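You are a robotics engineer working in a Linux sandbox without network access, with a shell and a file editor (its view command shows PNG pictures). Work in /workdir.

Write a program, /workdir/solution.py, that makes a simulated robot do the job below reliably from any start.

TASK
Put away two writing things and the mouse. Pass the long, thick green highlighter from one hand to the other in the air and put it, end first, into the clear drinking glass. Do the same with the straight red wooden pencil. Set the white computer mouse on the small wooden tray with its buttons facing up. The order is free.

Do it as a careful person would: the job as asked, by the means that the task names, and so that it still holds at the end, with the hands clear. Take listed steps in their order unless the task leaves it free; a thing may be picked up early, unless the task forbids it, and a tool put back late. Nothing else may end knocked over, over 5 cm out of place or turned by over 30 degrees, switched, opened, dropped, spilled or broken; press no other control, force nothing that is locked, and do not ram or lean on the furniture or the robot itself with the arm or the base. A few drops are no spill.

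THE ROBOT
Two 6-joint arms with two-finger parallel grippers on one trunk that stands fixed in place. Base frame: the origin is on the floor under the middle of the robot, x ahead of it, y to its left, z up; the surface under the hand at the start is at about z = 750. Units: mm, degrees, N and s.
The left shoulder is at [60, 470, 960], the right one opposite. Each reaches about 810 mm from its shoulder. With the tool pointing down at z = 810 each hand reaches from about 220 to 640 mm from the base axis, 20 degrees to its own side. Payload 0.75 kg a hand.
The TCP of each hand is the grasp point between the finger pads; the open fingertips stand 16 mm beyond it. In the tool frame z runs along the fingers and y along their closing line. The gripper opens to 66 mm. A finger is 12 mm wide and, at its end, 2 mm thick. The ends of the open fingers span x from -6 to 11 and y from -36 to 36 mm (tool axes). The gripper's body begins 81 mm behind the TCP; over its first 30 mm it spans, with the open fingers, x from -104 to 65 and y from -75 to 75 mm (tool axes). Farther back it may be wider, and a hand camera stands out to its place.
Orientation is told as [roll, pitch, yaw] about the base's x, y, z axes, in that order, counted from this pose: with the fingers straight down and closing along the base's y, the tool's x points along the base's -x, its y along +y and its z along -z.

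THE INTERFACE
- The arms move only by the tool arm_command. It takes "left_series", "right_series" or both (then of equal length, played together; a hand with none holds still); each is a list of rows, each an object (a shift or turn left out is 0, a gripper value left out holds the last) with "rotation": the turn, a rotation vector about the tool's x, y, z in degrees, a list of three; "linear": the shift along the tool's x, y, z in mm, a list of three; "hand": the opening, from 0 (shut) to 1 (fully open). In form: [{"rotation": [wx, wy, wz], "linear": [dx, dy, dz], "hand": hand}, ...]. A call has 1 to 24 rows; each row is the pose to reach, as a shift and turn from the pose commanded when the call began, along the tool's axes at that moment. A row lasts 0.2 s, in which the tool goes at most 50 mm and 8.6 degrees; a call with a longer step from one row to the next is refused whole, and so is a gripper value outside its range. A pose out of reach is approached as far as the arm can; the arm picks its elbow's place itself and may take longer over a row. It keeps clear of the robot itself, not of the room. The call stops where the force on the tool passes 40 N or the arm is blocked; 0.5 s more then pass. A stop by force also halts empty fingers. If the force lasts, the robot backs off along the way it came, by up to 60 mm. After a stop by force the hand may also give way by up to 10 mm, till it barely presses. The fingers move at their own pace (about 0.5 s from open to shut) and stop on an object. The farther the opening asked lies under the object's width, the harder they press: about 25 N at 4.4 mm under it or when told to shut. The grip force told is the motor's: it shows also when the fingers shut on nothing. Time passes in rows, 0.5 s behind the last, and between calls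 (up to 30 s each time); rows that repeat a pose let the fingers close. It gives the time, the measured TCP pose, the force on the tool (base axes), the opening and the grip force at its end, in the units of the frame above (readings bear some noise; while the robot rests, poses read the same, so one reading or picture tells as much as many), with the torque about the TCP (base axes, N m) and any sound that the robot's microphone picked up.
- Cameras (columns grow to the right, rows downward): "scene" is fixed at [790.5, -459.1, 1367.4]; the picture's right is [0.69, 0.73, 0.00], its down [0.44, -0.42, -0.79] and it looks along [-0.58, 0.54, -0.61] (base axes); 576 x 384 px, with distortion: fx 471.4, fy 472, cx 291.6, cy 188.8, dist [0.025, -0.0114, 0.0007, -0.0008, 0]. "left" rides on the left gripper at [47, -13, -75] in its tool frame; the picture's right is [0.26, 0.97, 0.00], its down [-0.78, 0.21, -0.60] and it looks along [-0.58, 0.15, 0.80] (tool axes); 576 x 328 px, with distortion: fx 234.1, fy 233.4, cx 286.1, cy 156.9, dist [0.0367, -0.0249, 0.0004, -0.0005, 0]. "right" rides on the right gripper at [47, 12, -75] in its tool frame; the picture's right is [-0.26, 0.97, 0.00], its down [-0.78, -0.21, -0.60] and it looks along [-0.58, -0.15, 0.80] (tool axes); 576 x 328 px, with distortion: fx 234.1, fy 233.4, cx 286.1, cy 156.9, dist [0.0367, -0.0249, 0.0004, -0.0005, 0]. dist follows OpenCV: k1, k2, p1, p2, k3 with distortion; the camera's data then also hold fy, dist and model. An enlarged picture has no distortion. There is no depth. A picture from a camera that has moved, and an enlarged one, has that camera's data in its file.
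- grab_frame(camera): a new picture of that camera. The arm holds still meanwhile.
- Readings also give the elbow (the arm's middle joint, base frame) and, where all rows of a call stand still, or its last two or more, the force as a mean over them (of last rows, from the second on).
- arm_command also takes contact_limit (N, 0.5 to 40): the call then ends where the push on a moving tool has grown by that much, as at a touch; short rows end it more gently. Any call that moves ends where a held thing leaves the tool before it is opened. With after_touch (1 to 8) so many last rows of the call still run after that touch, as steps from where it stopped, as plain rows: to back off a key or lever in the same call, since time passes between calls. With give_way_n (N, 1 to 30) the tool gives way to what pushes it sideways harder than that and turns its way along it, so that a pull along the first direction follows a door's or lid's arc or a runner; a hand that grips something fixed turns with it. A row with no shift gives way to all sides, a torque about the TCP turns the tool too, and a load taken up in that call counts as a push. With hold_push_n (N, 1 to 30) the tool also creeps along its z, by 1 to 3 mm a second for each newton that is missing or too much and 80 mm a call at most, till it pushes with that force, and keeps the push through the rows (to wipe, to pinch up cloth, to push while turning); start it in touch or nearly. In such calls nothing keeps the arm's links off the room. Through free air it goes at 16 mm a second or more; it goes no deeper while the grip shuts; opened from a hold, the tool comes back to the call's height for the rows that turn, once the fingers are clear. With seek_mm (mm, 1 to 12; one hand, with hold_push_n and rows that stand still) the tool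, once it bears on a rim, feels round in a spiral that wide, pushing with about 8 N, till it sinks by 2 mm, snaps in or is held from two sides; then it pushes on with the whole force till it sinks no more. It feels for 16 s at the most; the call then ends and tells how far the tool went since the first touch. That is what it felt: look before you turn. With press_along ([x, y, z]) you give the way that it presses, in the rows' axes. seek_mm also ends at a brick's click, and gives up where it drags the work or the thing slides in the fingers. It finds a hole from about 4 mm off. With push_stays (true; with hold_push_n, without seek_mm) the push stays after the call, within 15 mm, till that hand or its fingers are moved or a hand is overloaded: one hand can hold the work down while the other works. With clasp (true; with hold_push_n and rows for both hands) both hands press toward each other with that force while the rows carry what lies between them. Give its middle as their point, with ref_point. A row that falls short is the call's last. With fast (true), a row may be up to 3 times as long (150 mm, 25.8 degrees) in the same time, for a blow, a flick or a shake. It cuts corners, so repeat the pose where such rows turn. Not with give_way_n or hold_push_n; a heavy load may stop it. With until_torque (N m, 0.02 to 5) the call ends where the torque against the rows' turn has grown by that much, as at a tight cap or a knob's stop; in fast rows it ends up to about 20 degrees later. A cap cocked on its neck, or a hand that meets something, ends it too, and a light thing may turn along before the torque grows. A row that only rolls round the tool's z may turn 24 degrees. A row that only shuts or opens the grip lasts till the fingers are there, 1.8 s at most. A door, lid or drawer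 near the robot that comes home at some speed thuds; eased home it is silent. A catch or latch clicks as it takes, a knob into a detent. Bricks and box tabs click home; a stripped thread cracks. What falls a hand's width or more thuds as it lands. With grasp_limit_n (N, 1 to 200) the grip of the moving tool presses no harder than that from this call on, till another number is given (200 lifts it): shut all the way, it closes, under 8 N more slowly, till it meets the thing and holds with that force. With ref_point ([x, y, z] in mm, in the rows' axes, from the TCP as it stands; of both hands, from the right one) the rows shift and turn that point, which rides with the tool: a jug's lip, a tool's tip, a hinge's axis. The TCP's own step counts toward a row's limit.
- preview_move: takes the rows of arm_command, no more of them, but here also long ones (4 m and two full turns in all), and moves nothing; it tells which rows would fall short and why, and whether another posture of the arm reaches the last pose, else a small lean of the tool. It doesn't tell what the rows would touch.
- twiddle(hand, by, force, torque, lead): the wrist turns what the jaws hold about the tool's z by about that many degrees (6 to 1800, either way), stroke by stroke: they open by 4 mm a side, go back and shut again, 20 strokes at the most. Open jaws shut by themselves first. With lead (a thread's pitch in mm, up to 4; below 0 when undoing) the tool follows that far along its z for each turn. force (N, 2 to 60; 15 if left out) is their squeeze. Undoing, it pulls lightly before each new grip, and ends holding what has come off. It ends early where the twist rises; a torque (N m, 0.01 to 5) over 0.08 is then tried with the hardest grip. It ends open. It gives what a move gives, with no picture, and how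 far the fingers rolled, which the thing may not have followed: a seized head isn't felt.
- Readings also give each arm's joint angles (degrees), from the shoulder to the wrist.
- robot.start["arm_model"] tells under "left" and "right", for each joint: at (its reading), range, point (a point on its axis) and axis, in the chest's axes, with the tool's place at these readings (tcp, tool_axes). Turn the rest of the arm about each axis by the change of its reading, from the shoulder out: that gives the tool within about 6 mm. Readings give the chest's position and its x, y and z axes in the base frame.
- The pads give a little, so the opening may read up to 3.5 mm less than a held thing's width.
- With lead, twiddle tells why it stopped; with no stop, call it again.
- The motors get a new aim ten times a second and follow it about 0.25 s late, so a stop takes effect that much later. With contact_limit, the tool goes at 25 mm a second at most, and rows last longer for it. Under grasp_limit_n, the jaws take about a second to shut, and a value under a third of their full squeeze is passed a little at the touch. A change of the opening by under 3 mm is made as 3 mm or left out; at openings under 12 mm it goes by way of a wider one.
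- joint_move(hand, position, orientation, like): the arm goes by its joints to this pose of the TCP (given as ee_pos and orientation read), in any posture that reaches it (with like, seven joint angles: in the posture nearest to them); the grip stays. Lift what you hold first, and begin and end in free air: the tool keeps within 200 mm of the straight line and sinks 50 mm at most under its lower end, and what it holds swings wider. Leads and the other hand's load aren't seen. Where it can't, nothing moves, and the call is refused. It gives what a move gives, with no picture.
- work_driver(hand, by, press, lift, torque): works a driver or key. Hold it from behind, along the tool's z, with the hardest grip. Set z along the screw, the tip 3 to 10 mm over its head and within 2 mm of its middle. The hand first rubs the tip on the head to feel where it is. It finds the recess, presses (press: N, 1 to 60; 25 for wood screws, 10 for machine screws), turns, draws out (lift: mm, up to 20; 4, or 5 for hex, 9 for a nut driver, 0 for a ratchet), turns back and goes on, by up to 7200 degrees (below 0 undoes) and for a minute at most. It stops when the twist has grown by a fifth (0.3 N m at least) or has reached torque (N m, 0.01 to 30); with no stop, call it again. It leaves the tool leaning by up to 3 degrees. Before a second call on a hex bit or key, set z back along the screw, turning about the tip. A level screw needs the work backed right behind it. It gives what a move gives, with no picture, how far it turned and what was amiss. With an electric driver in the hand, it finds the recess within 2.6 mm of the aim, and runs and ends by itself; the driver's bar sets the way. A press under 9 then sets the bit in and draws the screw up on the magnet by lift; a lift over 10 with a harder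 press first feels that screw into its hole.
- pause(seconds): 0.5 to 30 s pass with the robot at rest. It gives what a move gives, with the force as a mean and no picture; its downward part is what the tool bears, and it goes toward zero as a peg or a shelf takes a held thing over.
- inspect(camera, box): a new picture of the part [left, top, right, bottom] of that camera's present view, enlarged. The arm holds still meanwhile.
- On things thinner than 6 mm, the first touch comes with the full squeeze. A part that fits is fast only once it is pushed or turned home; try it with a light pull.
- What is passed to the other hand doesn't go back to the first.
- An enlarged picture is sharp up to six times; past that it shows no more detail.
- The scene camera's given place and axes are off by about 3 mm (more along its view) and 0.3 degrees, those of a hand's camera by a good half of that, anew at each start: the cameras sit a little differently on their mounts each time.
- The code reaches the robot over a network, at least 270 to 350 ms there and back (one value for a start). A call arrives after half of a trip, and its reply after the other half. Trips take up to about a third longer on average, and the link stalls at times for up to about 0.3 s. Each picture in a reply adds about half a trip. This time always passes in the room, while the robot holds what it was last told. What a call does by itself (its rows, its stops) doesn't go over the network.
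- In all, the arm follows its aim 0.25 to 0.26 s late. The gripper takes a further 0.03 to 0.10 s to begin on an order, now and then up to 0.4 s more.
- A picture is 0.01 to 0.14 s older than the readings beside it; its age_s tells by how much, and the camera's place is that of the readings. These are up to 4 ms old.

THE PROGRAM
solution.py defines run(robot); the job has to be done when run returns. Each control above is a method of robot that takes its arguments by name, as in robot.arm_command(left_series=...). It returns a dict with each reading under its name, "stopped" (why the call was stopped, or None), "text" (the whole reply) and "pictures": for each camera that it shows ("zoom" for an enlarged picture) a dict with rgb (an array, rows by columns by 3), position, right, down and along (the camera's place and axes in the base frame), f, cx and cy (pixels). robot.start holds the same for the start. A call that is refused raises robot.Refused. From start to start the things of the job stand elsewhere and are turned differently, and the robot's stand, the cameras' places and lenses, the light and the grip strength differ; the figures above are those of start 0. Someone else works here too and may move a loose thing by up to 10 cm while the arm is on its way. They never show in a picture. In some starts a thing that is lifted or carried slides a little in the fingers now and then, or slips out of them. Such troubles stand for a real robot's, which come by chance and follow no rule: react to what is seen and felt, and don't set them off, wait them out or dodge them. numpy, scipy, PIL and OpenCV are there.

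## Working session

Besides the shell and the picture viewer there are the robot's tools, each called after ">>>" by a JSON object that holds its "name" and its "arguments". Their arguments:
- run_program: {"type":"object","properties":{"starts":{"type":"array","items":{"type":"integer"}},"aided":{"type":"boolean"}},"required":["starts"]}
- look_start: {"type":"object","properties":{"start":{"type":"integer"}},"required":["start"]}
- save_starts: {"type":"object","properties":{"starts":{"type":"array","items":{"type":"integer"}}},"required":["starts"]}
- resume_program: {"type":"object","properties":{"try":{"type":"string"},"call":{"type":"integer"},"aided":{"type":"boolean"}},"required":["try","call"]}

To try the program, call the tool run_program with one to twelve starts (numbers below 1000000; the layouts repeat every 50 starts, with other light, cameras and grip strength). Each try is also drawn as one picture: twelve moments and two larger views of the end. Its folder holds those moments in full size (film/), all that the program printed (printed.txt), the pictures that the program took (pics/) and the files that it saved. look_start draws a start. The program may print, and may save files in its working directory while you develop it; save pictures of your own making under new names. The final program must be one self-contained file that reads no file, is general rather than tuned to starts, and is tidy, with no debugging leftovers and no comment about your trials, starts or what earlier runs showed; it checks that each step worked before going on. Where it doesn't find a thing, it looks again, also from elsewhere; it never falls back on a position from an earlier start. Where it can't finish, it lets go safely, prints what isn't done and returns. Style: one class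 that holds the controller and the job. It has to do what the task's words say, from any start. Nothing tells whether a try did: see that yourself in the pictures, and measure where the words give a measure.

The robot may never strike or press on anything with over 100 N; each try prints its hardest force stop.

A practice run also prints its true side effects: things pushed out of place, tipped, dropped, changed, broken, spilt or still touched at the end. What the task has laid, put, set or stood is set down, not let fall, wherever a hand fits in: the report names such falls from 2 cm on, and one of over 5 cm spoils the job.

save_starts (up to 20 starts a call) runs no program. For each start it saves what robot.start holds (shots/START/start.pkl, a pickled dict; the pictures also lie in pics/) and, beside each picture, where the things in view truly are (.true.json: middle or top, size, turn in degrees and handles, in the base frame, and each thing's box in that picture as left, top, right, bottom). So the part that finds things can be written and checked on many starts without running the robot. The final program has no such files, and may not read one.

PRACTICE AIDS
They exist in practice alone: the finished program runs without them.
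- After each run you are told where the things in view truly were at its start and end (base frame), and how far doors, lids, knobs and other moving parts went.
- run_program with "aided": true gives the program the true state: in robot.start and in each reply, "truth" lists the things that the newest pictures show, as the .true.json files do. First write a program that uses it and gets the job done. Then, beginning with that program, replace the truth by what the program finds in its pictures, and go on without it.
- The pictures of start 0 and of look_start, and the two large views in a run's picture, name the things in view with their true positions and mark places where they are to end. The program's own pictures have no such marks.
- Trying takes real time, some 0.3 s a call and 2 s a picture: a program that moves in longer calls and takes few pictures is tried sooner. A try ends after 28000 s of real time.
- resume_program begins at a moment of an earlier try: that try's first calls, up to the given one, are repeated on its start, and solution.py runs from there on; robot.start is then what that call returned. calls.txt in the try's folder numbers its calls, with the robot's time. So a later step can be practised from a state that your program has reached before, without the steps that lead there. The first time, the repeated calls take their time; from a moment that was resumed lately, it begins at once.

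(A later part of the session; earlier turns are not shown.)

```bash
cd /workdir; cat src/g_job.py
```

```text
    def verify(self, names, cameras):
        """Measures the named things anew, allowing for a nudge or a slide. Raises if one of them isn't seen."""
        missing = list(names)
        for leeway in (1, 3):
            for name in missing:
                self.loosen(name, leeway * np.array(SLID if self.holder(name) else NUDGED))
            seen = self.confirm(names, cameras)
            missing = [name for name in missing if name not in seen]
            if not missing:
                return
            self.note(self.robot.pause(seconds=0.5))
            self.check_grips()
        raise RuntimeError(f"the {missing[0]} is not where it was expected")

    # ------------------------------------------------------------ picking up and setting down

    @staticmethod
    def grasps(name):
        """Tool poses in the frame of a lying thing, each with a cost for its tilt and its place."""
        thing = THINGS[name]
        rolls = (0, -5, 5, -11, 11) if name in PENS else (0,)
        corners = block((-6, 6), (-thing.opening / 2 - 2, thing.opening / 2 + 2), [0])
        for (rank, (back, up)), flip, pitch, roll in itertools.product(
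                enumerate(thing.grips), (0, 180), (0, -10, 10, -21, 21, -32, 32), rolls):
            axes = turn(0, 0, flip) @ turn(roll, 0, 0) @ turn(0, pitch, 0) @ DOWN
            x = back if flip and name in PENS else -back
            tips = np.array([x, 0, 0]) + axes[:, 2] * ((corners @ axes[2]).max() + up - thing.lift) / axes[2, 2]
            yield 3 * rank + abs(pitch) / 16 + abs(roll) / 4, frame(tips - axes @ (PAD[0], 0, FINGERTIP), axes)

    def plan_grasp(self, name, hands, onward_cost):
        """The best hand and grasp for a lying thing, counting what is to be done with it afterwards."""
        obstacles = {hand: self.obstacles(hand, [name, other(hand)]) for hand in hands}

        def cost(option):
            hand, grasp = option
            total = sum(self.cost(hand, raised(self.pose(name) @ grasp, height), obstacles[hand],
                                  THINGS[name].opening, least_gap=3) for height in (0, HOVER)) / 2
            return total + onward_cost(hand, inv(grasp)) if total < np.inf else total

        best = self.cheapest([(tilt, (hand, grasp)) for hand in hands for tilt, grasp in self.grasps(name)], cost)
        if best is None:
            raise RuntimeError(f"the {name} can't be grasped where it lies")
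        return best

    def take(self, name, hand):
        """Shuts the fingers on the thing, which lines it up between them, and checks that they hold it."""
        self.relax(hand)
        self.grip(hand, 0)
        if not -5.5 < self.width(hand) - THINGS[name].girth < 3 or self.reading[hand + "_grip_force"] < 8:
            raise RuntimeError(f"the {hand} hand missed the {name}")
        in_tool = inv(self.pose(hand)) @ self.pose(name)
        along, across = in_tool[:3, 0] * (1, 0, 1), np.array([0, np.copysign(1, in_tool[1, 1]), 0])
        along /= norm(along)
        self.attach(name, hand, frame(in_tool[:3, 3] * (1, 0, 1), np.c_[along, across, np.cross(along, across)]),
                    PAD, GRIPPED)

    def pick(self, name, hand, grasp):
        self.park(other(hand))
        self.open_wide(hand)
        self.travel(hand, raised(self.pose(name) @ grasp, HOVER))
        self.verify([name], [hand])
        self.grip(hand, THINGS[name].opening)
        for height, tolerance in ((22, 1.5), (5, 1.2)):
            self.slide(hand, raised(self.pose(name) @ grasp, height), tolerance)
            self.verify([name], [hand])
        self.slide(hand, raised(self.pose(name) @ grasp, -TOUCH))
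        self.take(name, hand)
        self.withdraw(hand, CARRY)
        self.verify([name], [hand])

    def release(self, name, spread):
        """Opens the fingers a little; the thing stays about where it is."""
        hand, pose = self.holder(name), self.pose(name)
        self.lay(name, pose, spread)
        self.grip(hand, THINGS[name].loose)

    @staticmethod
    def landing(in_tool, rest):
        """The tool's pose that sets a thing down at this pose, or as near it as the fingertips allow."""
        tool = rest @ inv(in_tool)
        return raised(tool, max(0, TABLE - place(tool, FINGER)[:, 2].min()))

    def rest_cost(self, hand, in_tool, rest, obstacles):
        return sum(self.cost(hand, raised(self.landing(in_tool, rest), up), obstacles) for up in (0, CARRY)) / 2

    def set_aside(self, name):
        """Sets a held thing down on a free part of the table that both hands reach."""
        hand, in_tool, thing = self.holder(name), self.in_tool(name), THINGS[name]
        self.park(other(hand))
        obstacles = self.obstacles(hand)
        leans = [(0, 0), (0, 180), (12, 180), (24, 180)] if name in PENS else [(0, 0)]
        end = self.far_end(name) if name in PENS else np.eye(4)
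        options = []
        for x, y, yaw, (pitch, roll) in itertools.product((340, 375, 410, 445), range(-300, 301, 30), range(0, 360, 30), leans):
            rest = frame(axes=turn(0, 0, yaw) @ turn(0, pitch, 0) @ turn(roll, 0, 0)) @ inv(end)
            rest[:3, 3] = x, y, TABLE + thing.lift + rest[2, 3]
            far = max(norm(rest[:2, 3] - arm.shoulder[:2]) for arm in self.arms.values())
            options.append((max(0, far - 560) / 15 + pitch / 4 + norm(rest[:3, 3] - self.spot(name)) / 200, rest))
        rest = self.cheapest(options, lambda rest: self.rest_cost(hand, in_tool, rest, obstacles))
        if rest is None:
            raise RuntimeError(f"there is no free place for the {name}")
        self.travel(hand, raised(self.landing(in_tool, rest), CARRY))
        self.slide(hand, raised(self.landing(in_tool, rest), -1), pace=5)
        self.relax(hand)
        self.release(name, LYING)
        self.withdraw(hand, 70)
        self.lay(name, lying(name, rest))

    # ------------------------------------------------------------ the mouse

    def seats(self):
        return [self.pose("tray") @ frame((0, 0, TRAY_SEAT), turn(0, 0, flip)) for flip in (0, 180)]

    def seat_costs(self, hand, in_tool):
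        obstacles = self.obstacles(hand, ["mouse", "tray", other(hand)])
        return [self.rest_cost(hand, in_tool, seat, obstacles) for seat in self.seats()]

    def put_mouse(self):
        """Sets the mouse on the tray; or on the table between the hands, where the same hand can't reach both."""
        self.find("tray")
        if not self.holder("mouse"):
            self.find("mouse")
            onward = lambda hand, in_tool: min(*self.seat_costs(hand, in_tool), RELAY_COST)
            self.pick("mouse", *self.plan_grasp("mouse", HANDS, onward))
        hand = self.holder("mouse")
        costs = self.seat_costs(hand, self.in_tool("mouse"))
        if min(costs) == np.inf:
            return self.set_aside("mouse")
        aim = lambda height: raised(self.landing(self.in_tool("mouse"), self.seats()[np.argmin(costs)]), height)
        self.travel(hand, aim(CARRY - TRAY_SEAT))
        self.verify(["mouse", "tray"], [hand, "scene"])
        self.slide(hand, aim(10), 1.5)
        self.verify(["mouse", "tray"], [hand, "scene"])
        self.slide(hand, aim(0), pace=4)
        self.release("mouse", SEATED)
        self.withdraw(hand, 70)
        self.check_home("mouse", hand)

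    # ------------------------------------------------------------ the pens

    def far_end(self, name, in_tool=None):
        """A frame at the end of a held pen that is far from the fingers, in the pen's own; x leads out of the pen."""
        in_tool = self.in_tool(name) if in_tool is None else in_tool
        out = np.sign(in_tool[:3, 0] @ (in_tool[:3, 3] - PAD)) * np.array([1, 0, 0])
        up = np.cross(out, in_tool[1, :3])
        up /= norm(up)
        return frame(out * THINGS[name].length / 2, np.c_[out, np.cross(up, out), up])

    def plan_meeting(self, name):
        """Where the giving hand holds the pen out, and the taking hand's pose in the pen's frame."""
        giver, end, in_tool = self.holder(name), self.far_end(name), self.in_tool(name)
        taker, side = other(giver), np.sign(self.arms[giver].shoulder[1])
        around = self.obstacles(giver, [taker])
        below = np.vstack([place(self.pose(each), THINGS[each].cloud)[:, :2] for each in ("glass", "tray") if each in self.anchors])
        options = []
        for x, y, height, yaw, roll, twist in itertools.product(
                (370, 330, 410), (-90, -40, 10, 60, 110), (125, 165, 210), (-90, -70, -110, -50, -130), (-45, -20, 0, 20, 45), (-90, 90)):
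            pen = frame((x, y * side, TABLE + height), turn(0, 0, yaw * side) @ turn(roll, 0, 0)) @ inv(end)
            clasp = end @ frame((-THINGS[name].stub, 0, 0), turn(twist, 0, 0) @ turn(0, -135, 0)) @ frame(-PAD)
            if (pen @ clasp)[2, 2] < 0.1:
                free = cdist(place(pen, THINGS[name].cloud[::9])[:, :2], below).min()
                options.append((abs(x - 370) / 80 + abs(y + 40) / 100 + height / 60 + max(0, 45 - free) / 15, (pen, clasp)))

        def cost(option):
            pen, clasp = option
            q = self.posture(giver, pen @ inv(in_tool))
            if q is None or self.posture(taker, pen @ clasp) is None:
                return np.inf
            obstacles = self.obstacles(taker, [name], q)
            return (self.cost(giver, pen @ inv(in_tool), around, least_gap=15)
                    + max(self.cost(taker, pen @ clasp @ frame((0, 0, -back)), obstacles, FULL_OPENING, least_gap=10)
                          for back in (0, BACK_OFF)))

        return self.cheapest(options, cost)

    def hand_over(self, name):
        giver = self.holder(name)
        taker = other(giver)
        self.park(taker)
        plan = self.plan_meeting(name)
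        if plan is None:
            self.set_aside(name)
            raise RuntimeError(f"the {name} can't be passed the way it is held")
        meeting, clasp = plan
        aim = lambda back: self.pose(name) @ clasp @ frame((0, 0, -back))
        self.open_wide(taker)
        self.travel(giver, meeting @ inv(self.in_tool(name)))
        self.verify([name], [giver, "scene"])
        self.travel(taker, aim(BACK_OFF))
        for back in (22, 0, 0):
            self.verify([name], [taker, giver])
            self.slide(taker, aim(back), 1.5)
        self.take(name, taker)
        self.takers[name] = taker
        self.grip(giver, 45)
        self.slide(giver, self.pose(giver) @ frame((0, 0, -BACK_OFF)))
        self.verify([name], [giver, taker])
        self.park(giver)

    def ways_in(self, name):
        """Frames for a pen's lower end, from the foot of the glass, with costs for little room and little lean."""
        radius, glass = THINGS[name].girth / 2, self.spot("glass")
        others = [place(self.pose(pen), THINGS[pen].cloud) - glass for pen in PENS if pen in self.done and pen in self.anchors]
        for azimuth, aside, half in itertools.product(range(0, 360, 30), (0, -14, 14, -19, 19), (14, 7)):
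            lean = np.degrees(np.arctan2(2 * half, GLASS_TOP - GLASS_FLOOR))
            way = frame(axes=turn(0, 0, azimuth)) @ frame((-half, aside, GLASS_FLOOR + 2), turn(0, 90 + lean, 0))
            line_ = place(way, block(np.linspace(-THINGS[name].length, 0, 40), [0], [0]))
            walls = min(FLOOR_BORE + 3, TOP_BORE - 2) - np.hypot(half, aside)
            gap = min([walls] + [cdist(line_, cloud).min() for cloud in others]) - radius
            if gap > 0:
                for spin in range(0, 360, 30):
                    yield max(0, 11 - gap) / 2 + (20 - lean) / 8, way @ frame(axes=turn(spin, 0, 0))

    def plan_insertion(self, name, hand, in_tool):
        """The best frame for the pen's lower end, from the foot of the glass, or None."""
        obstacles = self.obstacles(hand, [name, other(hand)])
        tool = lambda way, back: frame(self.spot("glass")) @ way @ frame((-back, 0, 0)) @ inv(in_tool @ self.far_end(name, in_tool))
        return self.cheapest(self.ways_in(name), lambda way: sum(
            self.cost(hand, tool(way, back), obstacles, THINGS[name].loose, least_gap=2) for back in (0, OVER_RIM)) / 2)

    def insert(self, name):
        hand, end = self.holder(name), self.far_end(name)
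        way = self.plan_insertion(name, hand, self.in_tool(name))
        if way is None:
            self.set_aside(name)
            raise RuntimeError(f"the {name} can't be put into the glass the way it is held")
        aim = lambda back: frame(self.spot("glass")) @ way @ frame((-back, 0, 0)) @ inv(self.in_tool(name) @ end)
        self.park(other(hand))
        self.travel(hand, aim(OVER_RIM))
        points = [place(aim(back) @ self.in_tool(name), THINGS[name].cloud) for back in (0, OVER_RIM)]
        self.watch(other(hand), self.spot("glass") + (0, 0, 65), name, np.vstack([place(self.pose("glass"), GLASS_RIM), *points]))
        for back, tolerance in ((OVER_RIM - 20, 2.5), (12, 2.5), (0, None)):
            self.verify([name, "glass"], [other(hand), "scene"])
            self.slide(hand, aim(back), tolerance)
        self.release(name, LEANING)
        self.slide(hand, self.pose(hand) @ frame((0, 0, -BACK_OFF)))
        self.check_home(name, other(hand))

    def put_pen(self, name):
        """Picks a pen up, passes it to the other hand unless that has had it already, and puts it into the glass."""
        self.find("glass")
        if not self.holder(name):
            self.find(name)
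            if name in self.takers:
                hands = [self.takers[name]]
                onward = lambda hand, in_tool: np.inf if self.plan_insertion(name, hand, in_tool) is None else 0
            else:
                hands = HANDS
                onward = lambda hand, in_tool: max(0, norm(self.arms[other(hand)].shoulder - self.spot("glass")) - 650) / 8
            self.pick(name, *self.plan_grasp(name, hands, onward))
        if name not in self.takers:
            self.hand_over(name)
        self.insert(name)

    # ------------------------------------------------------------ checking and recovering

    def home_poses(self, name):
        """The poses in which a thing may rest where it is to end."""
        if name == "mouse":
            return self.seats()
        radius = THINGS[name].girth / 2
        lean = np.degrees(np.arctan2(FLOOR_BORE + TOP_BORE - 2 * radius - 4, GLASS_TOP - GLASS_FLOOR))
        middle = frame((radius + 2 - FLOOR_BORE, 0, GLASS_FLOOR + radius / 2), turn(0, lean - 90, 0)) @ frame((THINGS[name].length / 2, 0, 0))
        return [frame(self.spot("glass"), turn(0, 0, azimuth)) @ middle @ frame(axes=turn(0, 0, flip))
                for azimuth in range(0, 360, 30) for flip in (0, 180)]

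    def is_home(self, name):
        pose = inv(self.pose(HOMES[name])) @ self.pose(name)
        if name == "mouse":
            return abs(pose[0, 3]) < 15 and abs(pose[1, 3]) < 13 and abs(pose[0, 0]) > 0.95 and pose[2, 2] > 0.96
        low, high = sorted(place(pose, block(np.array([-1, 1]) * THINGS[name].length / 2, [0], [0])), key=lambda end: end[2])
        if not low[2] < 35 < GLASS_TOP < high[2]:
            return False
        mouth = low + (high - low) * (GLASS_TOP - low[2]) / (high[2] - low[2])
        return max(norm(low[:2]), norm(mouth[:2])) < TOP_BORE + 4

    def seen_home(self, name, view):
        self.anchors.pop(name, None)
        self.loosen(HOMES[name], NUDGED)
        self.absorb(view, self.anchors)
        spread = SEATED if name == "mouse" else LEANING
        return self.adopt(view, name, self.home_poses(name), spread, least_sight=0.4) and self.is_home(name)

    def check_home(self, name, camera):
        """Counts a thing as done only if a picture shows it resting in its place. Looks from several sides."""
        home = HOMES[name]
        self.done.discard(name)

        def views():
            yield self.view_of(camera, home)
            for each in HANDS:
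                self.park(each)
            yield self.view_of("scene", home)
            nearest = min(HANDS, key=lambda each: norm(self.arms[each].shoulder - self.spot(home)))
            for aside in (0, 35, -35):
                yield self.survey(nearest, self.spot(home) + (0, 0, 40), aside, 60)

        if not any(self.seen_home(name, view) for view in views()):
            self.anchors.pop(name, None)
            raise RuntimeError(f"the {name} is not seen at the {home}")
        self.done.add(name)

    def back_away(self, hand):
        """Takes a hand without a load away from the things; it first lets go of whatever it has shut on."""
        if self.reading[hand + "_grip_force"] > 3:
            self.grip(hand, self.width(hand) + 12)
        if norm(self.spot(hand) - self.parking(hand)[:3, 3]) > 40:
            if not self.attempt(self.slide, hand, self.pose(hand) @ frame((0, 0, -BACK_OFF))):
                self.withdraw(hand, BACK_OFF)

    def recover(self, name):
        """Clears the free hands away. A thing that was lost near its place may have come to rest in it."""
        free = [hand for hand in HANDS if not self.load(hand)]
        for step, hand in itertools.product((self.back_away, self.park), free):
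            self.attempt(step, hand)
        if {name, HOMES[name]} <= set(self.anchors) and len(free) == 2 and (name == "mouse" or name in self.takers):
            if norm((self.spot(name) - self.spot(HOMES[name]))[:2]) < (90 if name in PENS else 40):
                self.attempt(self.check_home, name, "scene")

    def attempt(self, step, *arguments):
        """Runs a step, and tells whether it went through."""
        try:
            step(*arguments)
            return True
        except (RuntimeError, self.robot.Refused) as trouble:
            print(trouble)
            return False

    def put_away(self, name):
        """Tries till the thing is in its place. If it won't go there, it is set down on the table."""
        for _ in range(ATTEMPTS):
            if name in self.done:
                return
            if not (self.attempt(self.put_mouse) if name == "mouse" else self.attempt(self.put_pen, name)):
                self.recover(name)
        for _ in range(ATTEMPTS):
            if self.holder(name) and not self.attempt(self.set_aside, name):
                self.recover(name)

    def work(self):
        """Puts the things away, looks them over, and makes up for what is amiss."""
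        self.attempt(self.prepare)
        for _ in range(2):
            for name in HOMES:
                if not any(map(self.load, HANDS)):
                    self.put_away(name)
            for hand in HANDS:
                self.attempt(self.park, hand)
            for name in sorted(self.done):
                self.attempt(self.check_home, name, "scene")
            if len(self.done) == len(HOMES):
                return print("All three things are put away.")
        print("Not done: " + ", ".join(name for name in HOMES if name not in self.done))


def run(robot):
    DeskTidier(robot).work()
```

```bash
cd /workdir; cat dev/tail.py dev/drop_mouse.py dev/s.py dev/c.py; ls runs/018_start21 runs/018_start21/film | head -60
```

```text
# ======== development only ========
import pickle, time, traceback
np.set_printoptions(suppress=True, precision=1, linewidth=220)
_NAME={'highlighter':'highlighter','pencil':'pencil','drinking glass':'glass','computer mouse':'mouse','wooden tray':'tray'}
class _Tap:
    def __init__(s, r): s.r=r; s.start=r.start; s.Refused=r.Refused; s.n=0; s.log=[('start',{},r.start)]; s.truth={}; s.t=0
    def __getattr__(s, k):
        def f(**kw):
            s.n+=1; rep=getattr(s.r,k)(**kw); s.t=rep.get('time',s.t)
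            s.log.append((k,kw,{a:b for a,b in rep.items() if a!='pictures'}))
            for t in rep.get('truth') or []:
                if t['name'] in _NAME: s.truth[_NAME[t['name']]]=t
            if rep.get('stopped'): _say('STOP',rep['stopped'])
            return rep
        return f
_L=open('dbg.txt','w'); _S=Record(tap=None,depth=0)
def _say(*a): print('[%d %.0fs]'%(_S.tap.n,_S.tap.t),*a,file=_L,flush=True)
def _wrap(name, after):
    if not hasattr(DeskTidier,name): return
    f=getattr(DeskTidier,name)
    def g(self,*a,**k):
        t=time.process_time()
        try: r=f(self,*a,**k)
        except Exception as e: _say('  !!',name,[x for x in a if isinstance(x,str)],e); raise
        after(self,r,time.process_time()-t,*a,**k); return r
    setattr(DeskTidier,name,g)
def _moved(tag):
    def g(s,r,t,hand,pose,*a,**k):
        _say(tag,hand,pose[:3,3],'miss',(s.spot(hand)-pose[:3,3]),between(pose,s.pose(hand))[3:],'q',s.arms[hand].q.round().astype(int),'w',s.width(hand),'F',s.reading[hand+'_ft_force'],'cpu %.1f'%t)
    return g
for _n in ('travel','slide'): _wrap(_n,_moved(_n))
_wrap('send',lambda s,r,t,hand,aims: None)
_wrap('grip',lambda s,r,t,h,w:_say('grip',h,w,'->',s.width(h),s.reading[h+'_grip_force']))
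_develop=develop
def develop(p):
    v=_develop(p); v.rgb=p['rgb']; v.first=None
    if p.get('dist') is not None: v.rgb=cv2.undistort(p['rgb'],np.array([[v.focal[0],0,v.centre[0]],[0,v.focal[1],v.centre[1]],[0,0,1]]),np.array(p['dist']))
    return v
def _matched(s,f,t,v,names):
    if v.first is None or (len(names)==1 and f.score>v.first.score):
        v.first=f; im=v.rgb[:,:,::-1].copy()
        for e in f.edges:
            for u,q in zip(e.where,e.quality): cv2.circle(im,(int(u[0]*8),int(u[1]*8)),6,(255,255,0) if q>.3 else (0,0,255),-1,cv2.LINE_AA,3)
        cv2.imwrite('fit_%03d.jpg'%_S.tap.n,im)
_wrap('match',_matched)
_absorb=DeskTidier.absorb
def absorb(s,v,names):
    names=list(names); rel=lambda n:place(inv(s.pose(v.camera)) if v.camera in HANDS else np.eye(4),s.spot(n))
    b={n:rel(n) for n in names if n not in HANDS}; v.first=None; r=_absorb(s,v,names); f=v.first
    _say('  see',v.camera,'sur %.0f'%f.surprise if f else '',' '.join('%s %.2f%s'%(n[:4],x,'' if n in HANDS else str(rel(n)-b[n]) if n in r else ' REJ') for n,x in sorted(f.support.items())) if f else '')
    for n in r:
        if n in s.anchors and s.holder(n):
            p=s.in_tool(n); t=_S.tap.truth.get(n)
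            _say('     held',n[:4],p[:3,3],'ang %.1f'%np.degrees(np.arctan2(p[2,0],p[0,0])),('map-truth',s.spot(n)+s.pose(n)[:3,2]*10.5*(n=='mouse')-t['centre']) if t else '')
    return r
DeskTidier.absorb=absorb
_wrap('adopt',lambda s,r,t,v,n,g,*a,**k:_say('  adopt',n,v.camera,r,'HOME' if k else '',g[0][:3,3],'sup %.2f'%v.first.support.get(n,0),(s.spot(n),s.pose(n)[:3,0].round(2).tolist()) if r else ''))
_wrap('prepare',lambda s,r,t:_say('CAL',[(s.mean[s.slots[h,'joints']],s.mean[s.slots[h,'lens']][:3]) for h in HANDS],{n[:4]:s.spot(n)[:2] for n in s.anchors},'cpu %.0f'%t))
for _n in ('pick','hand_over','insert','set_aside','recover','find','put_mouse','check_home','verify','plan_meeting','plan_grasp'):
    _wrap(_n,lambda s,r,t,*a,_n=_n,**k:_n=='verify' or _say('DONE',_n,[x for x in a if isinstance(x,str)],'cpu %.0f'%t))
_wrap('attach',lambda s,r,t,n,h,*a:_say('  attach',n,h,s.in_tool(n)[:3,3],s.in_tool(n)[:3,0].round(2).tolist()))
def run(robot):
    _S.tap=_Tap(robot)
    try:
        job=DeskTidier(_S.tap); job.work()
    except Exception:
        _say(traceback.format_exc()); print(traceback.format_exc()[-600:])
    pickle.dump(_S.tap.log,open('log.pkl','wb'))

# deliberate drops of the mouse near the tray
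def run(robot):
    _S.tap=_Tap(robot); job=DeskTidier(_S.tap)
    rng=np.random.default_rng(int(abs(robot.start['left_ee_pos'][0])*10)+SEED)
    verify=job.verify; n=[0]
    def v(names,cams):
        if names==['mouse','tray'] and not n[0]:
            n[0]=1; hand=job.holder('mouse'); p=job.pose(hand)
            d=first-job.spot('tray'); d[2]=0; d=turn(0,0,rng.uniform(-25,25))@d/norm(d)*rng.uniform(15,70); yaw=rng.uniform(-35,35)
            try: job.travel(hand,frame(p[:3,3]+d+[0,0,6],turn(0,0,yaw)@p[:3,:3]))
            except RuntimeError: pass
            _say('NOTE drop',d,yaw); job.grip(hand,66); job.grip(hand,0); job.check_grips()
        return verify(names,cams)
    job.verify=v
    try:
        job.attempt(job.prepare); first=job.spot('mouse'); job.put_away('mouse'); print('done',job.done)
        for h in HANDS: job.attempt(job.park,h)
    except Exception:
        _say(traceback.format_exc()); print(traceback.format_exc()[-600:])
    pickle.dump(_S.tap.log,open('log.pkl','wb'))
SEED=0
"""summary of anomalies: s.py RUN [starts]"""
import sys,glob,re,numpy as np
run=sys.argv[1]
ds=sorted(glob.glob(f'/workdir/runs/{int(run):03d}_start*'),key=lambda d:int(d.split('start')[1]))
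for d in ds:
    if sys.argv[2:] and d.split('start')[1] not in sys.argv[2:]: continue
    print('==',d.split('/')[-1]); last={}; cal=False
    for l in open(d+'/dbg.txt'):
        l=l.rstrip(); tag=l[:l.find(']')+1]
        if 'CAL' in l: cal=True
        nums=lambda t:np.array(re.findall(r'-?\d+\.?\d*',t),float)
        if '!!' in l:
            m=l.split('] ',2)[-1]
            if last.get('err')!=(tag,m): print(l[:170])
            last['err']=(tag,m)
        elif 'STOP' in l or 'Traceback' in l or 'Error' in l or 'set_aside' in l or 'NOTE' in l: print(l[:200])
        elif ' attach ' in l: last[l.split('attach ')[1][:4]]=None
        elif ' held ' in l:
            n=l.split('held ')[1][:4]; v=nums(l.split('held ')[1].split("('map")[0])
            p=last.get(n)
            if p is not None:
                da=(v[3]-p[3]+180)%360-180
                if np.abs(v[:3]-p[:3]).max()>3 or abs(da)>4: print(tag,'slid',n,(v[:3]-p[:3]).round(1),'%.0f deg'%da)
            last[n]=v
        elif '] slide ' in l:
            v=nums(l.split('miss')[1].split('q')[0])
            if np.abs(v[:3]).max()>4: print(l[:170])
        elif ' see ' in l and cal:
            m=re.search(r'sur (\d+)',l)
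            if m and int(m[1])>20: print(l[:190])
        elif ' adopt ' in l and cal and ' True ' in l and 'HOME' not in l: print(l[:150])
        elif ' adopt ' in l and 'HOME' in l and ' False ' in l: print(l[:100])
"""c.py RUN START from to : calls with their replies"""
import sys,pickle,re,numpy as np
np.set_printoptions(suppress=True,precision=1,linewidth=200)
log=pickle.load(open(f'/workdir/runs/{int(sys.argv[1]):03d}_start{sys.argv[2]}/log.pkl','rb'))
for i in range(int(sys.argv[3]),int(sys.argv[4])+1):
    k,kw,r=log[i]
    h='left' if 'left_series' in kw or kw.get('hand')=='left' else 'right'
    rows=kw.get(h+'_series')
    t=r.get('text','')
    t=' | '.join(l for l in t.split('\n') if not re.match(r'(time|left_|right_|chest)',l))
    if k in('arm_command','joint_move'):
        print(i,k,h,len(rows) if rows else kw.get('position'),{a:np.round(b,1).tolist() for a,b in rows[-1].items()} if rows else '',r.get(h+'_ee_pos'),r.get(h+'_joint angles'),'F',r.get(h+'_ft_force'),'w',r.get(h+'_grip_width'),t[:int(sys.argv[5]) if sys.argv[5:] else 200])
    else: print(i,k,kw)
runs/018_start21:
calls.txt
dbg.txt
film
film.png
fit_004.jpg
fit_005.jpg
fit_006.jpg
fit_007.jpg
fit_008.jpg
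fit_010.jpg
fit_012.jpg
fit_014.jpg
fit_017.jpg
fit_020.jpg
fit_022.jpg
fit_025.jpg
fit_027.jpg
fit_029.jpg
fit_032.jpg
fit_035.jpg
fit_037.jpg
fit_039.jpg
fit_040.jpg
fit_041.jpg
fit_042.jpg
fit_043.jpg
fit_044.jpg
fit_045.jpg
fit_048.jpg
fit_053.jpg
fit_059.jpg
fit_064.jpg
fit_073.jpg
fit_074.jpg
fit_078.jpg
fit_083.jpg
fit_087.jpg
fit_092.jpg
fit_099.jpg
log.pkl
pics
printed.txt
solution.py

runs/018_start21/film:
00_0s.png
01_19s.png
02_30s.png
03_49s.png
04_64s.png
05_84s.png
06_98s.png
07_117s.png
08_132s.png
09_159s.png
10_178s.png
11_199s.png
```

```bash
cd /workdir; sed -n '/NOTE drop/,$p' runs/018_start21/dbg.txt | cut -c1-220; echo; sed -n '/NOTE drop/,$p' runs/018_start25/dbg.txt | cut -c1-220
```

```text
[66 134s] NOTE drop [-49.3  37.4   0. ] -21.353101646639963
[67 136s] grip right 66 -> 66.0 0.0
[68 138s] grip right 0 -> 0.0 25.7
[68 138s]   !! put_mouse [] the mouse has left the right hand
[69 139s] grip right 12.0 -> 12.1 0.1
[70 142s] slide right [ 411.2 -163.4  861.4] miss [-0.1  2.   1.8] [ 0.1 -0.   0.1] q [ 42  29  87   0  63 -77] w 12.1 F [-1.4, -2.1, -8.5] cpu 0.0
[72 150s] travel right [ 300.1 -470.  1080.1] miss [-0.4  0.6  1.5] [0.1 0.1 0.1] q [  0 -22 109   1  94  -2] w 12.1 F [0.7, 1.3, -10.7] cpu 0.1
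[72 150s] DONE recover ['mouse'] cpu 0
[73 150s]   see scene sur 1 glas 1.00[ 0.  -0.1  0. ] mous 0.98[-3.6  1.2 -0.4] tray 1.00[-0.1  0.1  0. ]
[73 150s] DONE find ['tray'] cpu 0
[74 150s]   see scene sur 1 glas 1.00[ 0.1  0.  -0. ] mous 0.97[-0.4  0.1 -0.5] tray 1.00[-0.1  0.1  0. ]
[74 150s] DONE find ['mouse'] cpu 0
[74 150s] DONE plan_grasp ['mouse'] cpu 0
[75 154s] grip right 66.0 -> 66.0 0.0
[77 161s] travel right [ 406.8 -161.1  826.3] miss [1.1 2.8 0.1] [-0.4  0.3  0.1] q [ 50  36  85 -19  66 118] w 66.0 F [-9.0, -10.7, 3.5] cpu 0.1
[78 161s]   see right sur 7 mous 0.94[-4.8  1.5 -5.8] tray 0.93[-0.1 -0.2 -0.7]
[79 163s] grip right 66 -> 66.0 0.1
[82 168s] slide right [ 409.4 -162.2  809.6] miss [-0.2 -0.  -0.1] [ 0. -0.  0.] q [ 50  38  85 -20  66 119] w 66.0 F [13.1, 15.7, -5.3] cpu 0.0
[83 168s]   see right sur 1 mous 0.89[ 0.1  0.1 -0.8] tray 0.99[ 0.   0.  -0.2]
[86 174s] slide right [ 409.3 -161.8  793.1] miss [ 0.3 -0.6 -0.5] [ 0.  -0.   0.1] q [ 50  40  85 -21  64 120] w 66.0 F [-1.5, -1.5, -7.1] cpu 0.0
[87 174s]   see right sur 1 mous 0.88[ 0.3  0.3 -0.4] tray 0.99[ 0.   0.1 -0.1]
[88 176s] slide right [ 409.3 -161.3  785.7] miss [ 1.7  1.3 -0.1] [-0.3  0.1  0.1] q [ 50  41  84 -21  63 120] w 66.0 F [-9.2, -11.3, 4.7] cpu 0.0
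[90 180s] grip right 0 -> 56.5 32.7
[90 180s]   attach mouse right [ 5.  -0.  21.7] [0.93, -0.0, -0.36]
[92 182s]   see right sur 2 mous 0.91[-0.8  0.3 -0.2] tray 1.00[-0.2 -0.1 -0. ]
[92 182s]      held mous [ 4.2  0.3 21.5] ang -19.6 ('map-truth', array([ 0.2, -0.7,  2.5]))
[92 182s] DONE pick ['mouse', 'right'] cpu 1
[93 186s] STOP stopped in row 9 (right hand): the held thing left the tool; the commanded pose is now the measured one
[93 186s]   !! send ['right'] the mouse has left the right hand
[93 186s]   !! travel ['right'] the mouse has left the right hand
[93 186s]   !! put_mouse [] the mouse has left the right hand
[94 188s] grip right 12.0 -> 12.1 0.0
[95 191s] slide right [ 444.8 -187.   860.7] miss [ 2.2  4.  11.2] [-1.5  0.   0.7] q [ 45  29  87 -21  62  94] w 12.1 F [-1.1, -2.1, -9.7] cpu 0.0
[98 198s] travel right [ 300.1 -470.  1080.1] miss [-0.7  0.   1.4] [-0.  -0.3 -0.1] q [  0 -23 109   1  93  -2] w 12.1 F [0.2, 1.8, -8.8] cpu 0.1
[99 198s]   see scene sur 1 glas 1.00[-0. -0. -0.] tray 0.81[-0.3 -0.9  0. ]
[99 198s]   adopt mouse scene True HOME [ 460.8 -201.5  759. ] sup 0.97 (array([ 451. , -193.3,  763.8]), [-0.62, 0.78, 0.09])
[99 198s] DONE check_home ['mouse', 'scene'] cpu 0
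[99 198s] DONE recover ['mouse'] cpu 0

[67 146s] NOTE drop [ 7.6 62.9  0. ] -14.42140724758793
[68 147s] grip right 66 -> 66.0 0.1
[69 149s] grip right 0 -> 0.0 23.3
[69 149s]   !! put_mouse [] the mouse has left the right hand
[70 151s] grip right 12.0 -> 11.9 0.0
[71 154s] slide right [ 345.8 -245.9  860.9] miss [1.1 1.8 0.8] [-0.1 -0.3 -0.2] q [ 39  13 114  -2  54  95] w 11.9 F [0.9, 1.3, -9.0] cpu 0.0
[73 160s] travel right [ 300.  -469.8 1080.1] miss [ 0.5 -0.8  0.9] [ 0.1 -0.3  0.1] q [  1 -22 109  -3  94   3] w 11.9 F [3.5, 1.0, -8.1] cpu 0.1
[73 160s] DONE recover ['mouse'] cpu 0
[74 160s]   see scene sur 6 mous 0.92[12.4  6.3  1. ] tray 1.00[-0.   0.1  0. ]
[74 160s] DONE find ['tray'] cpu 0
[75 160s]   see scene sur 1 glas 0.96[ 0.1  0.  -0. ] mous 0.93[ 0.8 -0.4  1.9] tray 1.00[-0.1 -0.   0. ]
[75 160s] DONE find ['mouse'] cpu 0
[75 160s] DONE plan_grasp ['mouse'] cpu 0
[76 164s] grip right 66.0 -> 66.0 0.0
[78 172s] travel right [ 357.1 -231.1  821.2] miss [2.3 1.7 1.5] [ 0.8  0.2 -0.1] q [ 41  26 103  -6  62 -77] w 66.0 F [-8.5, -8.3, 4.6] cpu 0.1
[79 172s]   see right sur 4 mous 0.92[-2.2  1.7  0.7] tray 1.00[-1.5  1.  -0.2]
[80 174s] grip right 66 -> 66.0 0.0
[81 176s] slide right [ 355.5 -230.6  797.3] miss [-0.8  0.2 -0.4] [-0.1 -0.1 -0.3] q [ 41  29 104  -5  59 -77] w 66.0 F [1.5, 0.3, 5.6] cpu 0.0
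[82 176s]   see right sur 0 mous 0.91[0.1 0.5 0.4] tray 1.00[-0.1  0.1 -0.1]
[84 181s] slide right [ 355.2 -231.   780. ] miss [1.  0.4 0.1] [ 0.2 -0.1  0. ] q [ 41  31 104  -5  57 -77] w 66.0 F [-5.1, -3.9, -1.6] cpu 0.0
[85 181s]   see right sur 0 mous 0.87[-0.3 -0.3  0.3] tray 1.00[-0.1  0.  -0. ]
[86 183s] slide right [ 355.4 -230.7  772.1] miss [5.4 3.  2.5] [ 1.3 -0.3  0.3] q [ 41  32 104  -5  55 -77] w 66.0 F [-4.4, -3.0, 5.9] cpu 0.0
[88 187s] grip right 0 -> 56.8 32.2
[88 187s]   attach mouse right [ 6.8 -0.  17.5] [1.0, -0.0, -0.0]
[90 189s]   see right sur 1 mous 0.88[0.4 0.1 0.1] tray 1.00[-0.1  0.1 -0. ]
[90 189s]      held mous [ 7.2  0.1 17.7] ang -0.2 ('map-truth', array([4.1, 0.8, 1.8]))
[90 189s] DONE pick ['mouse', 'right'] cpu 1
[91 194s] STOP stopped in row 15 (right hand): the held thing left the tool; the commanded pose is now the measured one
[91 194s]   !! send ['right'] the mouse has left the right hand
[91 194s]   !! travel ['right'] the mouse has left the right hand
[91 194s]   !! put_mouse [] the mouse has left the right hand
[92 196s] grip right 12.0 -> 11.9 0.1
[93 199s] slide right [ 361.8 -244.1  861.5] miss [4.2 3.  6.5] [ 0.4 -1.   0.4] q [ 38  18 104  -4  64 -40] w 11.9 F [1.5, 0.3, -10.2] cpu 0.0
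[96 206s] travel right [ 300.  -469.8 1080.1] miss [0.6 1.3 1.9] [-0.2 -0.2  0.2] q [  1 -22 108  -3  95   3] w 11.9 F [2.4, 1.0, -8.4] cpu 0.1
[96 206s] DONE recover ['mouse'] cpu 0
[97 206s]   see scene sur 2 mous 0.30 REJ tray 0.97[ 0.  -0.1  0. ]
[97 206s] DONE find ['tray'] cpu 0
[98 206s]   see scene sur 3 glas 0.95[ 0.1  0.  -0. ] mous 0.32 REJ tray 0.97[-0. -0.  0.]
[100 206s]   adopt mouse scene False  [432. 100. 758.] sup 0.19 
[101 206s]   adopt mouse scene False  [ 374. -340.  758.] sup 0.42 
[102 206s]   adopt mouse scene False  [ 306. -280.  758.] sup 0.25 
[103 206s]   adopt mouse scene False  [ 482. -112.  750.] sup 0.29 
[104 206s]   see scene sur 6 glas 0.94[ 0.1  0.  -0. ] mous 0.31 REJ tray 0.97[-0. -0.  0.]
[106 206s]   adopt mouse scene False  [426. 104. 758.] sup 0.19 
[107 206s]   adopt mouse scene False  [ 374. -340.  758.] sup 0.41 
[108 206s]   adopt mouse scene False  [ 306. -280.  758.] sup 0.44 
[109 206s]   adopt mouse scene False  [ 484. -114.  750.] sup 0.29 
[110 219s] grip right 66.0 -> 66.0 0.0
[111 222s] travel right [ 308.5 -306.4 1004.4] miss [0.1 2.5 3.3] [-0.4 -0.7 -0.1] q [ 34 -12 114  -2  76   0] w 66.0 F [-9.3, -6.0, -2.8] cpu 0.0
[112 222s]   see right sur 4 glas 0.97[-0.   0.8  0.4] mous 0.43 REJ tray 1.00[-0.1  0.7  0.4]
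[112 222s]   adopt mouse right True  [ 386. -250.  758.] sup 0.43 (array([ 385.2, -252.8,  753. ]), [0.56, -0.83, 0.04])
[113 228s] travel right [ 362.3 -345.1  946.4] miss [-0.7 -0.1 -0.1] [ 0.2 -0.  -0.2] q [ 16  -7 122  11  58 -57] w 66.0 F [-0.6, 1.2, 6.8] cpu 0.0
[114 228s]   see right sur 3 glas 0.88[-0.8  0.6 -0.3] high 0.96[-0.8  0.4 -0.3] mous 1.00[-0.9  1.7 -1. ] penc 0.59 REJ tray 1.00[-0.8  0.7 -0.3]
[114 228s] DONE find ['mouse'] cpu 5
[114 228s] DONE plan_grasp ['mouse'] cpu 0
[115 234s] travel right [ 378.3 -238.   817.1] miss [1.7 2.6 1.9] [ 0.3 -0.   0.1] q [ 47  31  98 -25  68 -66] w 66.0 F [-8.0, -11.4, 2.7] cpu 0.0
[116 234s]   see right sur 8 mous 0.93[ 0.9 -0.7 -1.2] tray 0.91[ 0.2  0.5 -0.2]
[117 236s] grip right 66 -> 66.0 0.1
[118 238s] slide right [ 378.9 -237.8  795. ] miss [-0.3  0.2 -0.8] [ 0.2 -0.1  0.1] q [ 47  32 102 -27  62 -60] w 66.0 F [-1.2, -2.0, 4.6] cpu 0.0
[119 238s]   see right sur 1 mous 0.95[ 0.3  0.2 -0.3] tray 0.65[ 0.1  0.1 -0. ]
[120 240s] slide right [ 378.7 -238.   778.3] miss [-0.7  0.5 -0.3] [-0.1 -0.2  0.3] q [ 48  34 102 -28  60 -59] w 66.0 F [1.0, 1.2, 6.4] cpu 0.0
[121 240s]   see right sur 0 mous 0.94[ 0.2  0.3 -0.2] tray 0.92[ 0.1 -0.1 -0.3]
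[122 243s] slide right [ 378.5 -238.1  770.8] miss [1.2 4.3 1.3] [ 0.7 -0.5  0.1] q [ 48  35 102 -28  58 -58] w 66.0 F [-7.6, -7.9, 6.3] cpu 0.0
[124 246s] grip right 0 -> 56.4 32.7
[124 246s]   attach mouse right [10.5  0.  23.3] [0.94, 0.0, 0.35]
[126 249s]   see right sur 1 mous 0.96[-0.3  0.   1.2] tray 0.95[ 0. -0. -0.]
[126 249s]      held mous [10.2  0.  24.5] ang 21.4 ('map-truth', array([3.6, 2.3, 0.9]))
[126 249s] DONE pick ['mouse', 'right'] cpu 1
[128 259s] travel right [ 353.  -322.6  805. ] miss [-0.9 -0.4 -0.4] [-0.   0.1  0.5] q [ 16  22 118  19  56  44] w 56.4 F [-0.8, -0.8, 5.6] cpu 0.3
[129 259s]   see right sur 1 mous 0.94[-0.4  0.1  0.2] tray 1.00[ 1.  -0.6  0.3]
[129 259s]      held mous [ 9.9  0.2 24.7] ang 22.2 ('map-truth', array([3.6, 2.1, 1.4]))
[130 259s]   see scene sur 1 mous 1.00[ 0.4 -0.2  0.1] tray 1.00[ 0.4 -0.3 -0. ]
[130 259s]      held mous [ 9.9  0.2 24.6] ang 22.1 ('map-truth', array([3.9, 1.9, 1.5]))
[131 262s] slide right [ 352.4 -322.9  788. ] miss [ 0.  -1.1  0.1] [-0.4 -0.3  0.1] q [ 16  24 118  21  53  41] w 56.4 F [2.3, 0.6, 4.8] cpu 0.0
[132 262s]   see right sur 1 mous 0.94[ 0.3 -0.1 -0.5] tray 1.00[ 0.7 -0.   0. ]
[132 262s]      held mous [10.2  0.1 24.1] ang 21.6 ('map-truth', array([3.6, 1.8, 2.5]))
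[133 262s]   see scene sur 1 mous 1.00[ 0.3 -0.2 -0.3] tray 1.00[ 0.3 -0.3  0. ]
[133 262s]      held mous [10.1  0.1 24.2] ang 21.7 ('map-truth', array([3.8, 2.7, 2.3]))
[134 266s] slide right [ 352.3 -322.7  777.7] miss [-0.3 -0.3  0.5] [-0.3  0.1  0.1] q [ 16  26 119  21  51  40] w 56.4 F [-1.7, -2.4, 7.8] cpu 0.0
[135 268s] grip right 60.8 -> 60.5 0.1
[137 271s]   see right sur 0 tray 1.00[ 0.4 -0.6  0.2]
[137 271s]   adopt mouse right True HOME [ 337.9 -310.7  758.9] sup 1.00 (array([ 336.4, -311. ,  758.1]), [-0.76, 0.65, 0.03])
[137 271s] DONE check_home ['mouse', 'right'] cpu 0
[137 271s] DONE put_mouse [] cpu 8
[138 276s] travel right [ 300.  -469.8 1080.1] miss [-0.4 -0.6  1. ] [0.1 0.1 0. ] q [  1 -22 109  -3  95   2] w 60.5 F [2.9, 1.0, -7.8] cpu 0.0
```

View /workdir/runs/018_start21/film.png

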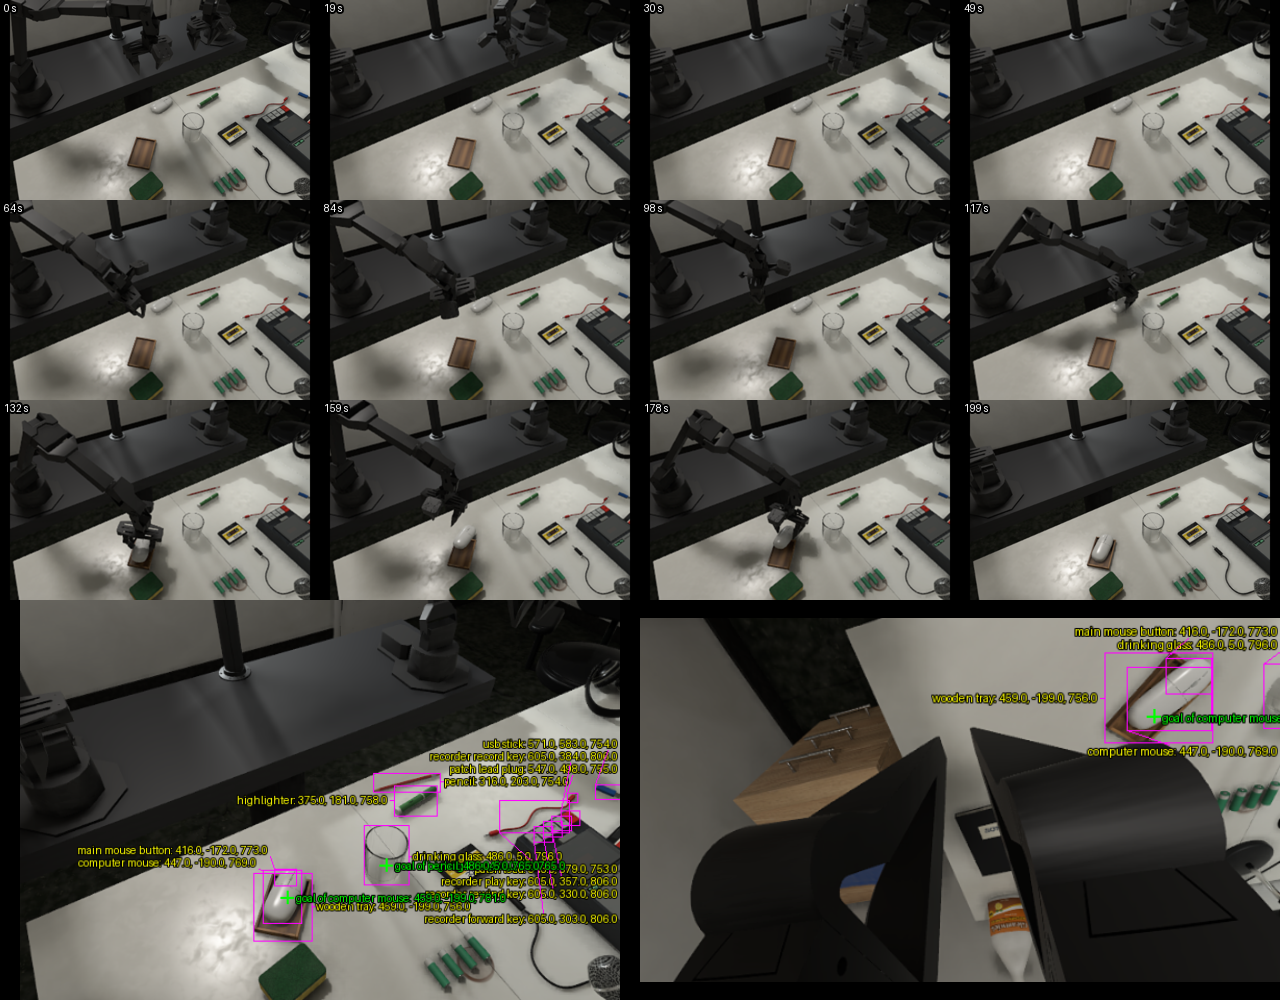

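```bash
cd /workdir; grep -h "adopt mouse .* True HOME" runs/01[4-8]_*/dbg.txt | cut -c1-170 | head -50; sed -n 1,30p runs/017_start7/printed.txt; cat runs/017_start7/calls.txt | head -20
```

```text
[119 226s]   adopt mouse right True HOME [ 458.9 -231.3  759.1] sup 1.00 (array([ 459.7, -231. ,  759.2]), [0.18, -0.98, -0.0])
[259 516s]   adopt mouse scene True HOME [ 459.  -232.2  759.1] sup 0.00 (array([ 460.1, -232. ,  759. ]), [0.18, -0.98, 0.01])
[79 152s]   adopt mouse right True HOME [ 326.7 -239.3  759. ] sup 0.98 (array([ 327.7, -238.1,  759.5]), [0.78, -0.63, 0.02])
[226 442s]   adopt mouse scene True HOME [ 323.9 -239.6  759. ] sup 0.00 (array([ 325.5, -238.7,  759.7]), [0.78, -0.62, 0.02])
[71 136s]   adopt mouse right True HOME [ 331.5 -238.1  758.9] sup 0.94 (array([ 331.8, -237.4,  759.2]), [-0.4, -0.92, -0.01])
[214 420s]   adopt mouse scene True HOME [ 329.5 -238.8  758.9] sup 0.00 (array([ 330.3, -238.5,  758.3]), [-0.41, -0.91, -0.04])
[74 149s]   adopt mouse right True HOME [ 399.3 -291.9  759. ] sup 0.94 (array([ 398.7, -291.6,  759.8]), [0.29, -0.96, 0.01])
[215 443s]   adopt mouse scene True HOME [ 399.  -292.4  759. ] sup 1.00 (array([ 399. , -292.3,  759.5]), [0.29, -0.96, 0.01])
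[76 149s]   adopt mouse right True HOME [ 387.6 -231.1  759. ] sup 0.00 (array([ 387.3, -230.7,  759.4]), [-0.19, -0.98, 0.01])
[219 434s]   adopt mouse scene True HOME [ 387.7 -231.5  759. ] sup 0.00 (array([ 388.8, -231.2,  759.7]), [-0.18, -0.98, 0.01])
[73 148s]   adopt mouse right True HOME [ 410.5 -227.3  758.9] sup 0.95 (array([ 410.6, -226.9,  759.2]), [-0.61, 0.79, 0.03])
[226 461s]   adopt mouse scene True HOME [ 411.1 -227.2  758.9] sup 0.00 (array([ 411.7, -226.5,  758.9]), [-0.64, 0.77, -0.01])
[80 166s]   adopt mouse right True HOME [ 299.5 -220.6  759. ] sup 0.96 (array([ 299.6, -219.9,  759.2]), [-0.83, 0.56, 0.01])
[221 462s]   adopt mouse scene True HOME [ 299.1 -220.4  758.9] sup 0.97 (array([ 299.3, -219.7,  758.4]), [-0.83, 0.56, 0.02])
[77 149s]   adopt mouse right True HOME [ 387.6 -251.8  758.9] sup 0.93 (array([ 386.7, -250.6,  759. ]), [-0.55, -0.83, -0.0])
[236 466s]   adopt mouse scene True HOME [ 387.5 -252.6  758.9] sup 0.00 (array([ 387. , -252.6,  759.8]), [-0.55, -0.83, 0.01])
[100 211s]   adopt mouse right True HOME [ 380.  -271.7  759. ] sup 0.93 (array([ 380.3, -271. ,  759.4]), [-0.84, 0.54, 0.02])
[104 198s]   adopt mouse right True HOME [ 389.  -282.9  759.1] sup 0.98 (array([ 387.7, -282.6,  759.5]), [0.94, 0.34, 0.01])
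[99 198s]   adopt mouse scene True HOME [ 460.8 -201.5  759. ] sup 0.97 (array([ 451. , -193.3,  763.8]), [-0.62, 0.78, 0.09])
[107 211s]   adopt mouse right True HOME [ 397.  -232.3  759. ] sup 0.98 (array([ 396.1, -232.2,  757.9]), [-0.19, -0.98, 0.02])
[103 208s]   adopt mouse right True HOME [ 262.3 -219.2  758.9] sup 0.99 (array([ 263.8, -218.7,  758.9]), [-0.89, 0.45, 0.02])
[137 271s]   adopt mouse right True HOME [ 337.9 -310.7  758.9] sup 1.00 (array([ 336.4, -311. ,  758.1]), [-0.76, 0.65, 0.03])
All three things are put away.
1 2.0 s joint_move
2 4.3 s joint_move
3 4.6 s grab_frame
4 5.6 s inspect
5 6.7 s inspect
6 7.7 s inspect
7 8.8 s inspect
8 9.5 s inspect
9 14.3 s arm_command
10 14.7 s grab_frame
11 19.7 s arm_command
12 20.1 s grab_frame
13 25.0 s arm_command
14 25.4 s grab_frame
15 30.8 s arm_command
16 32.7 s arm_command
17 33.0 s grab_frame
18 38.4 s arm_command
19 40.1 s arm_command
20 40.6 s grab_frame
```

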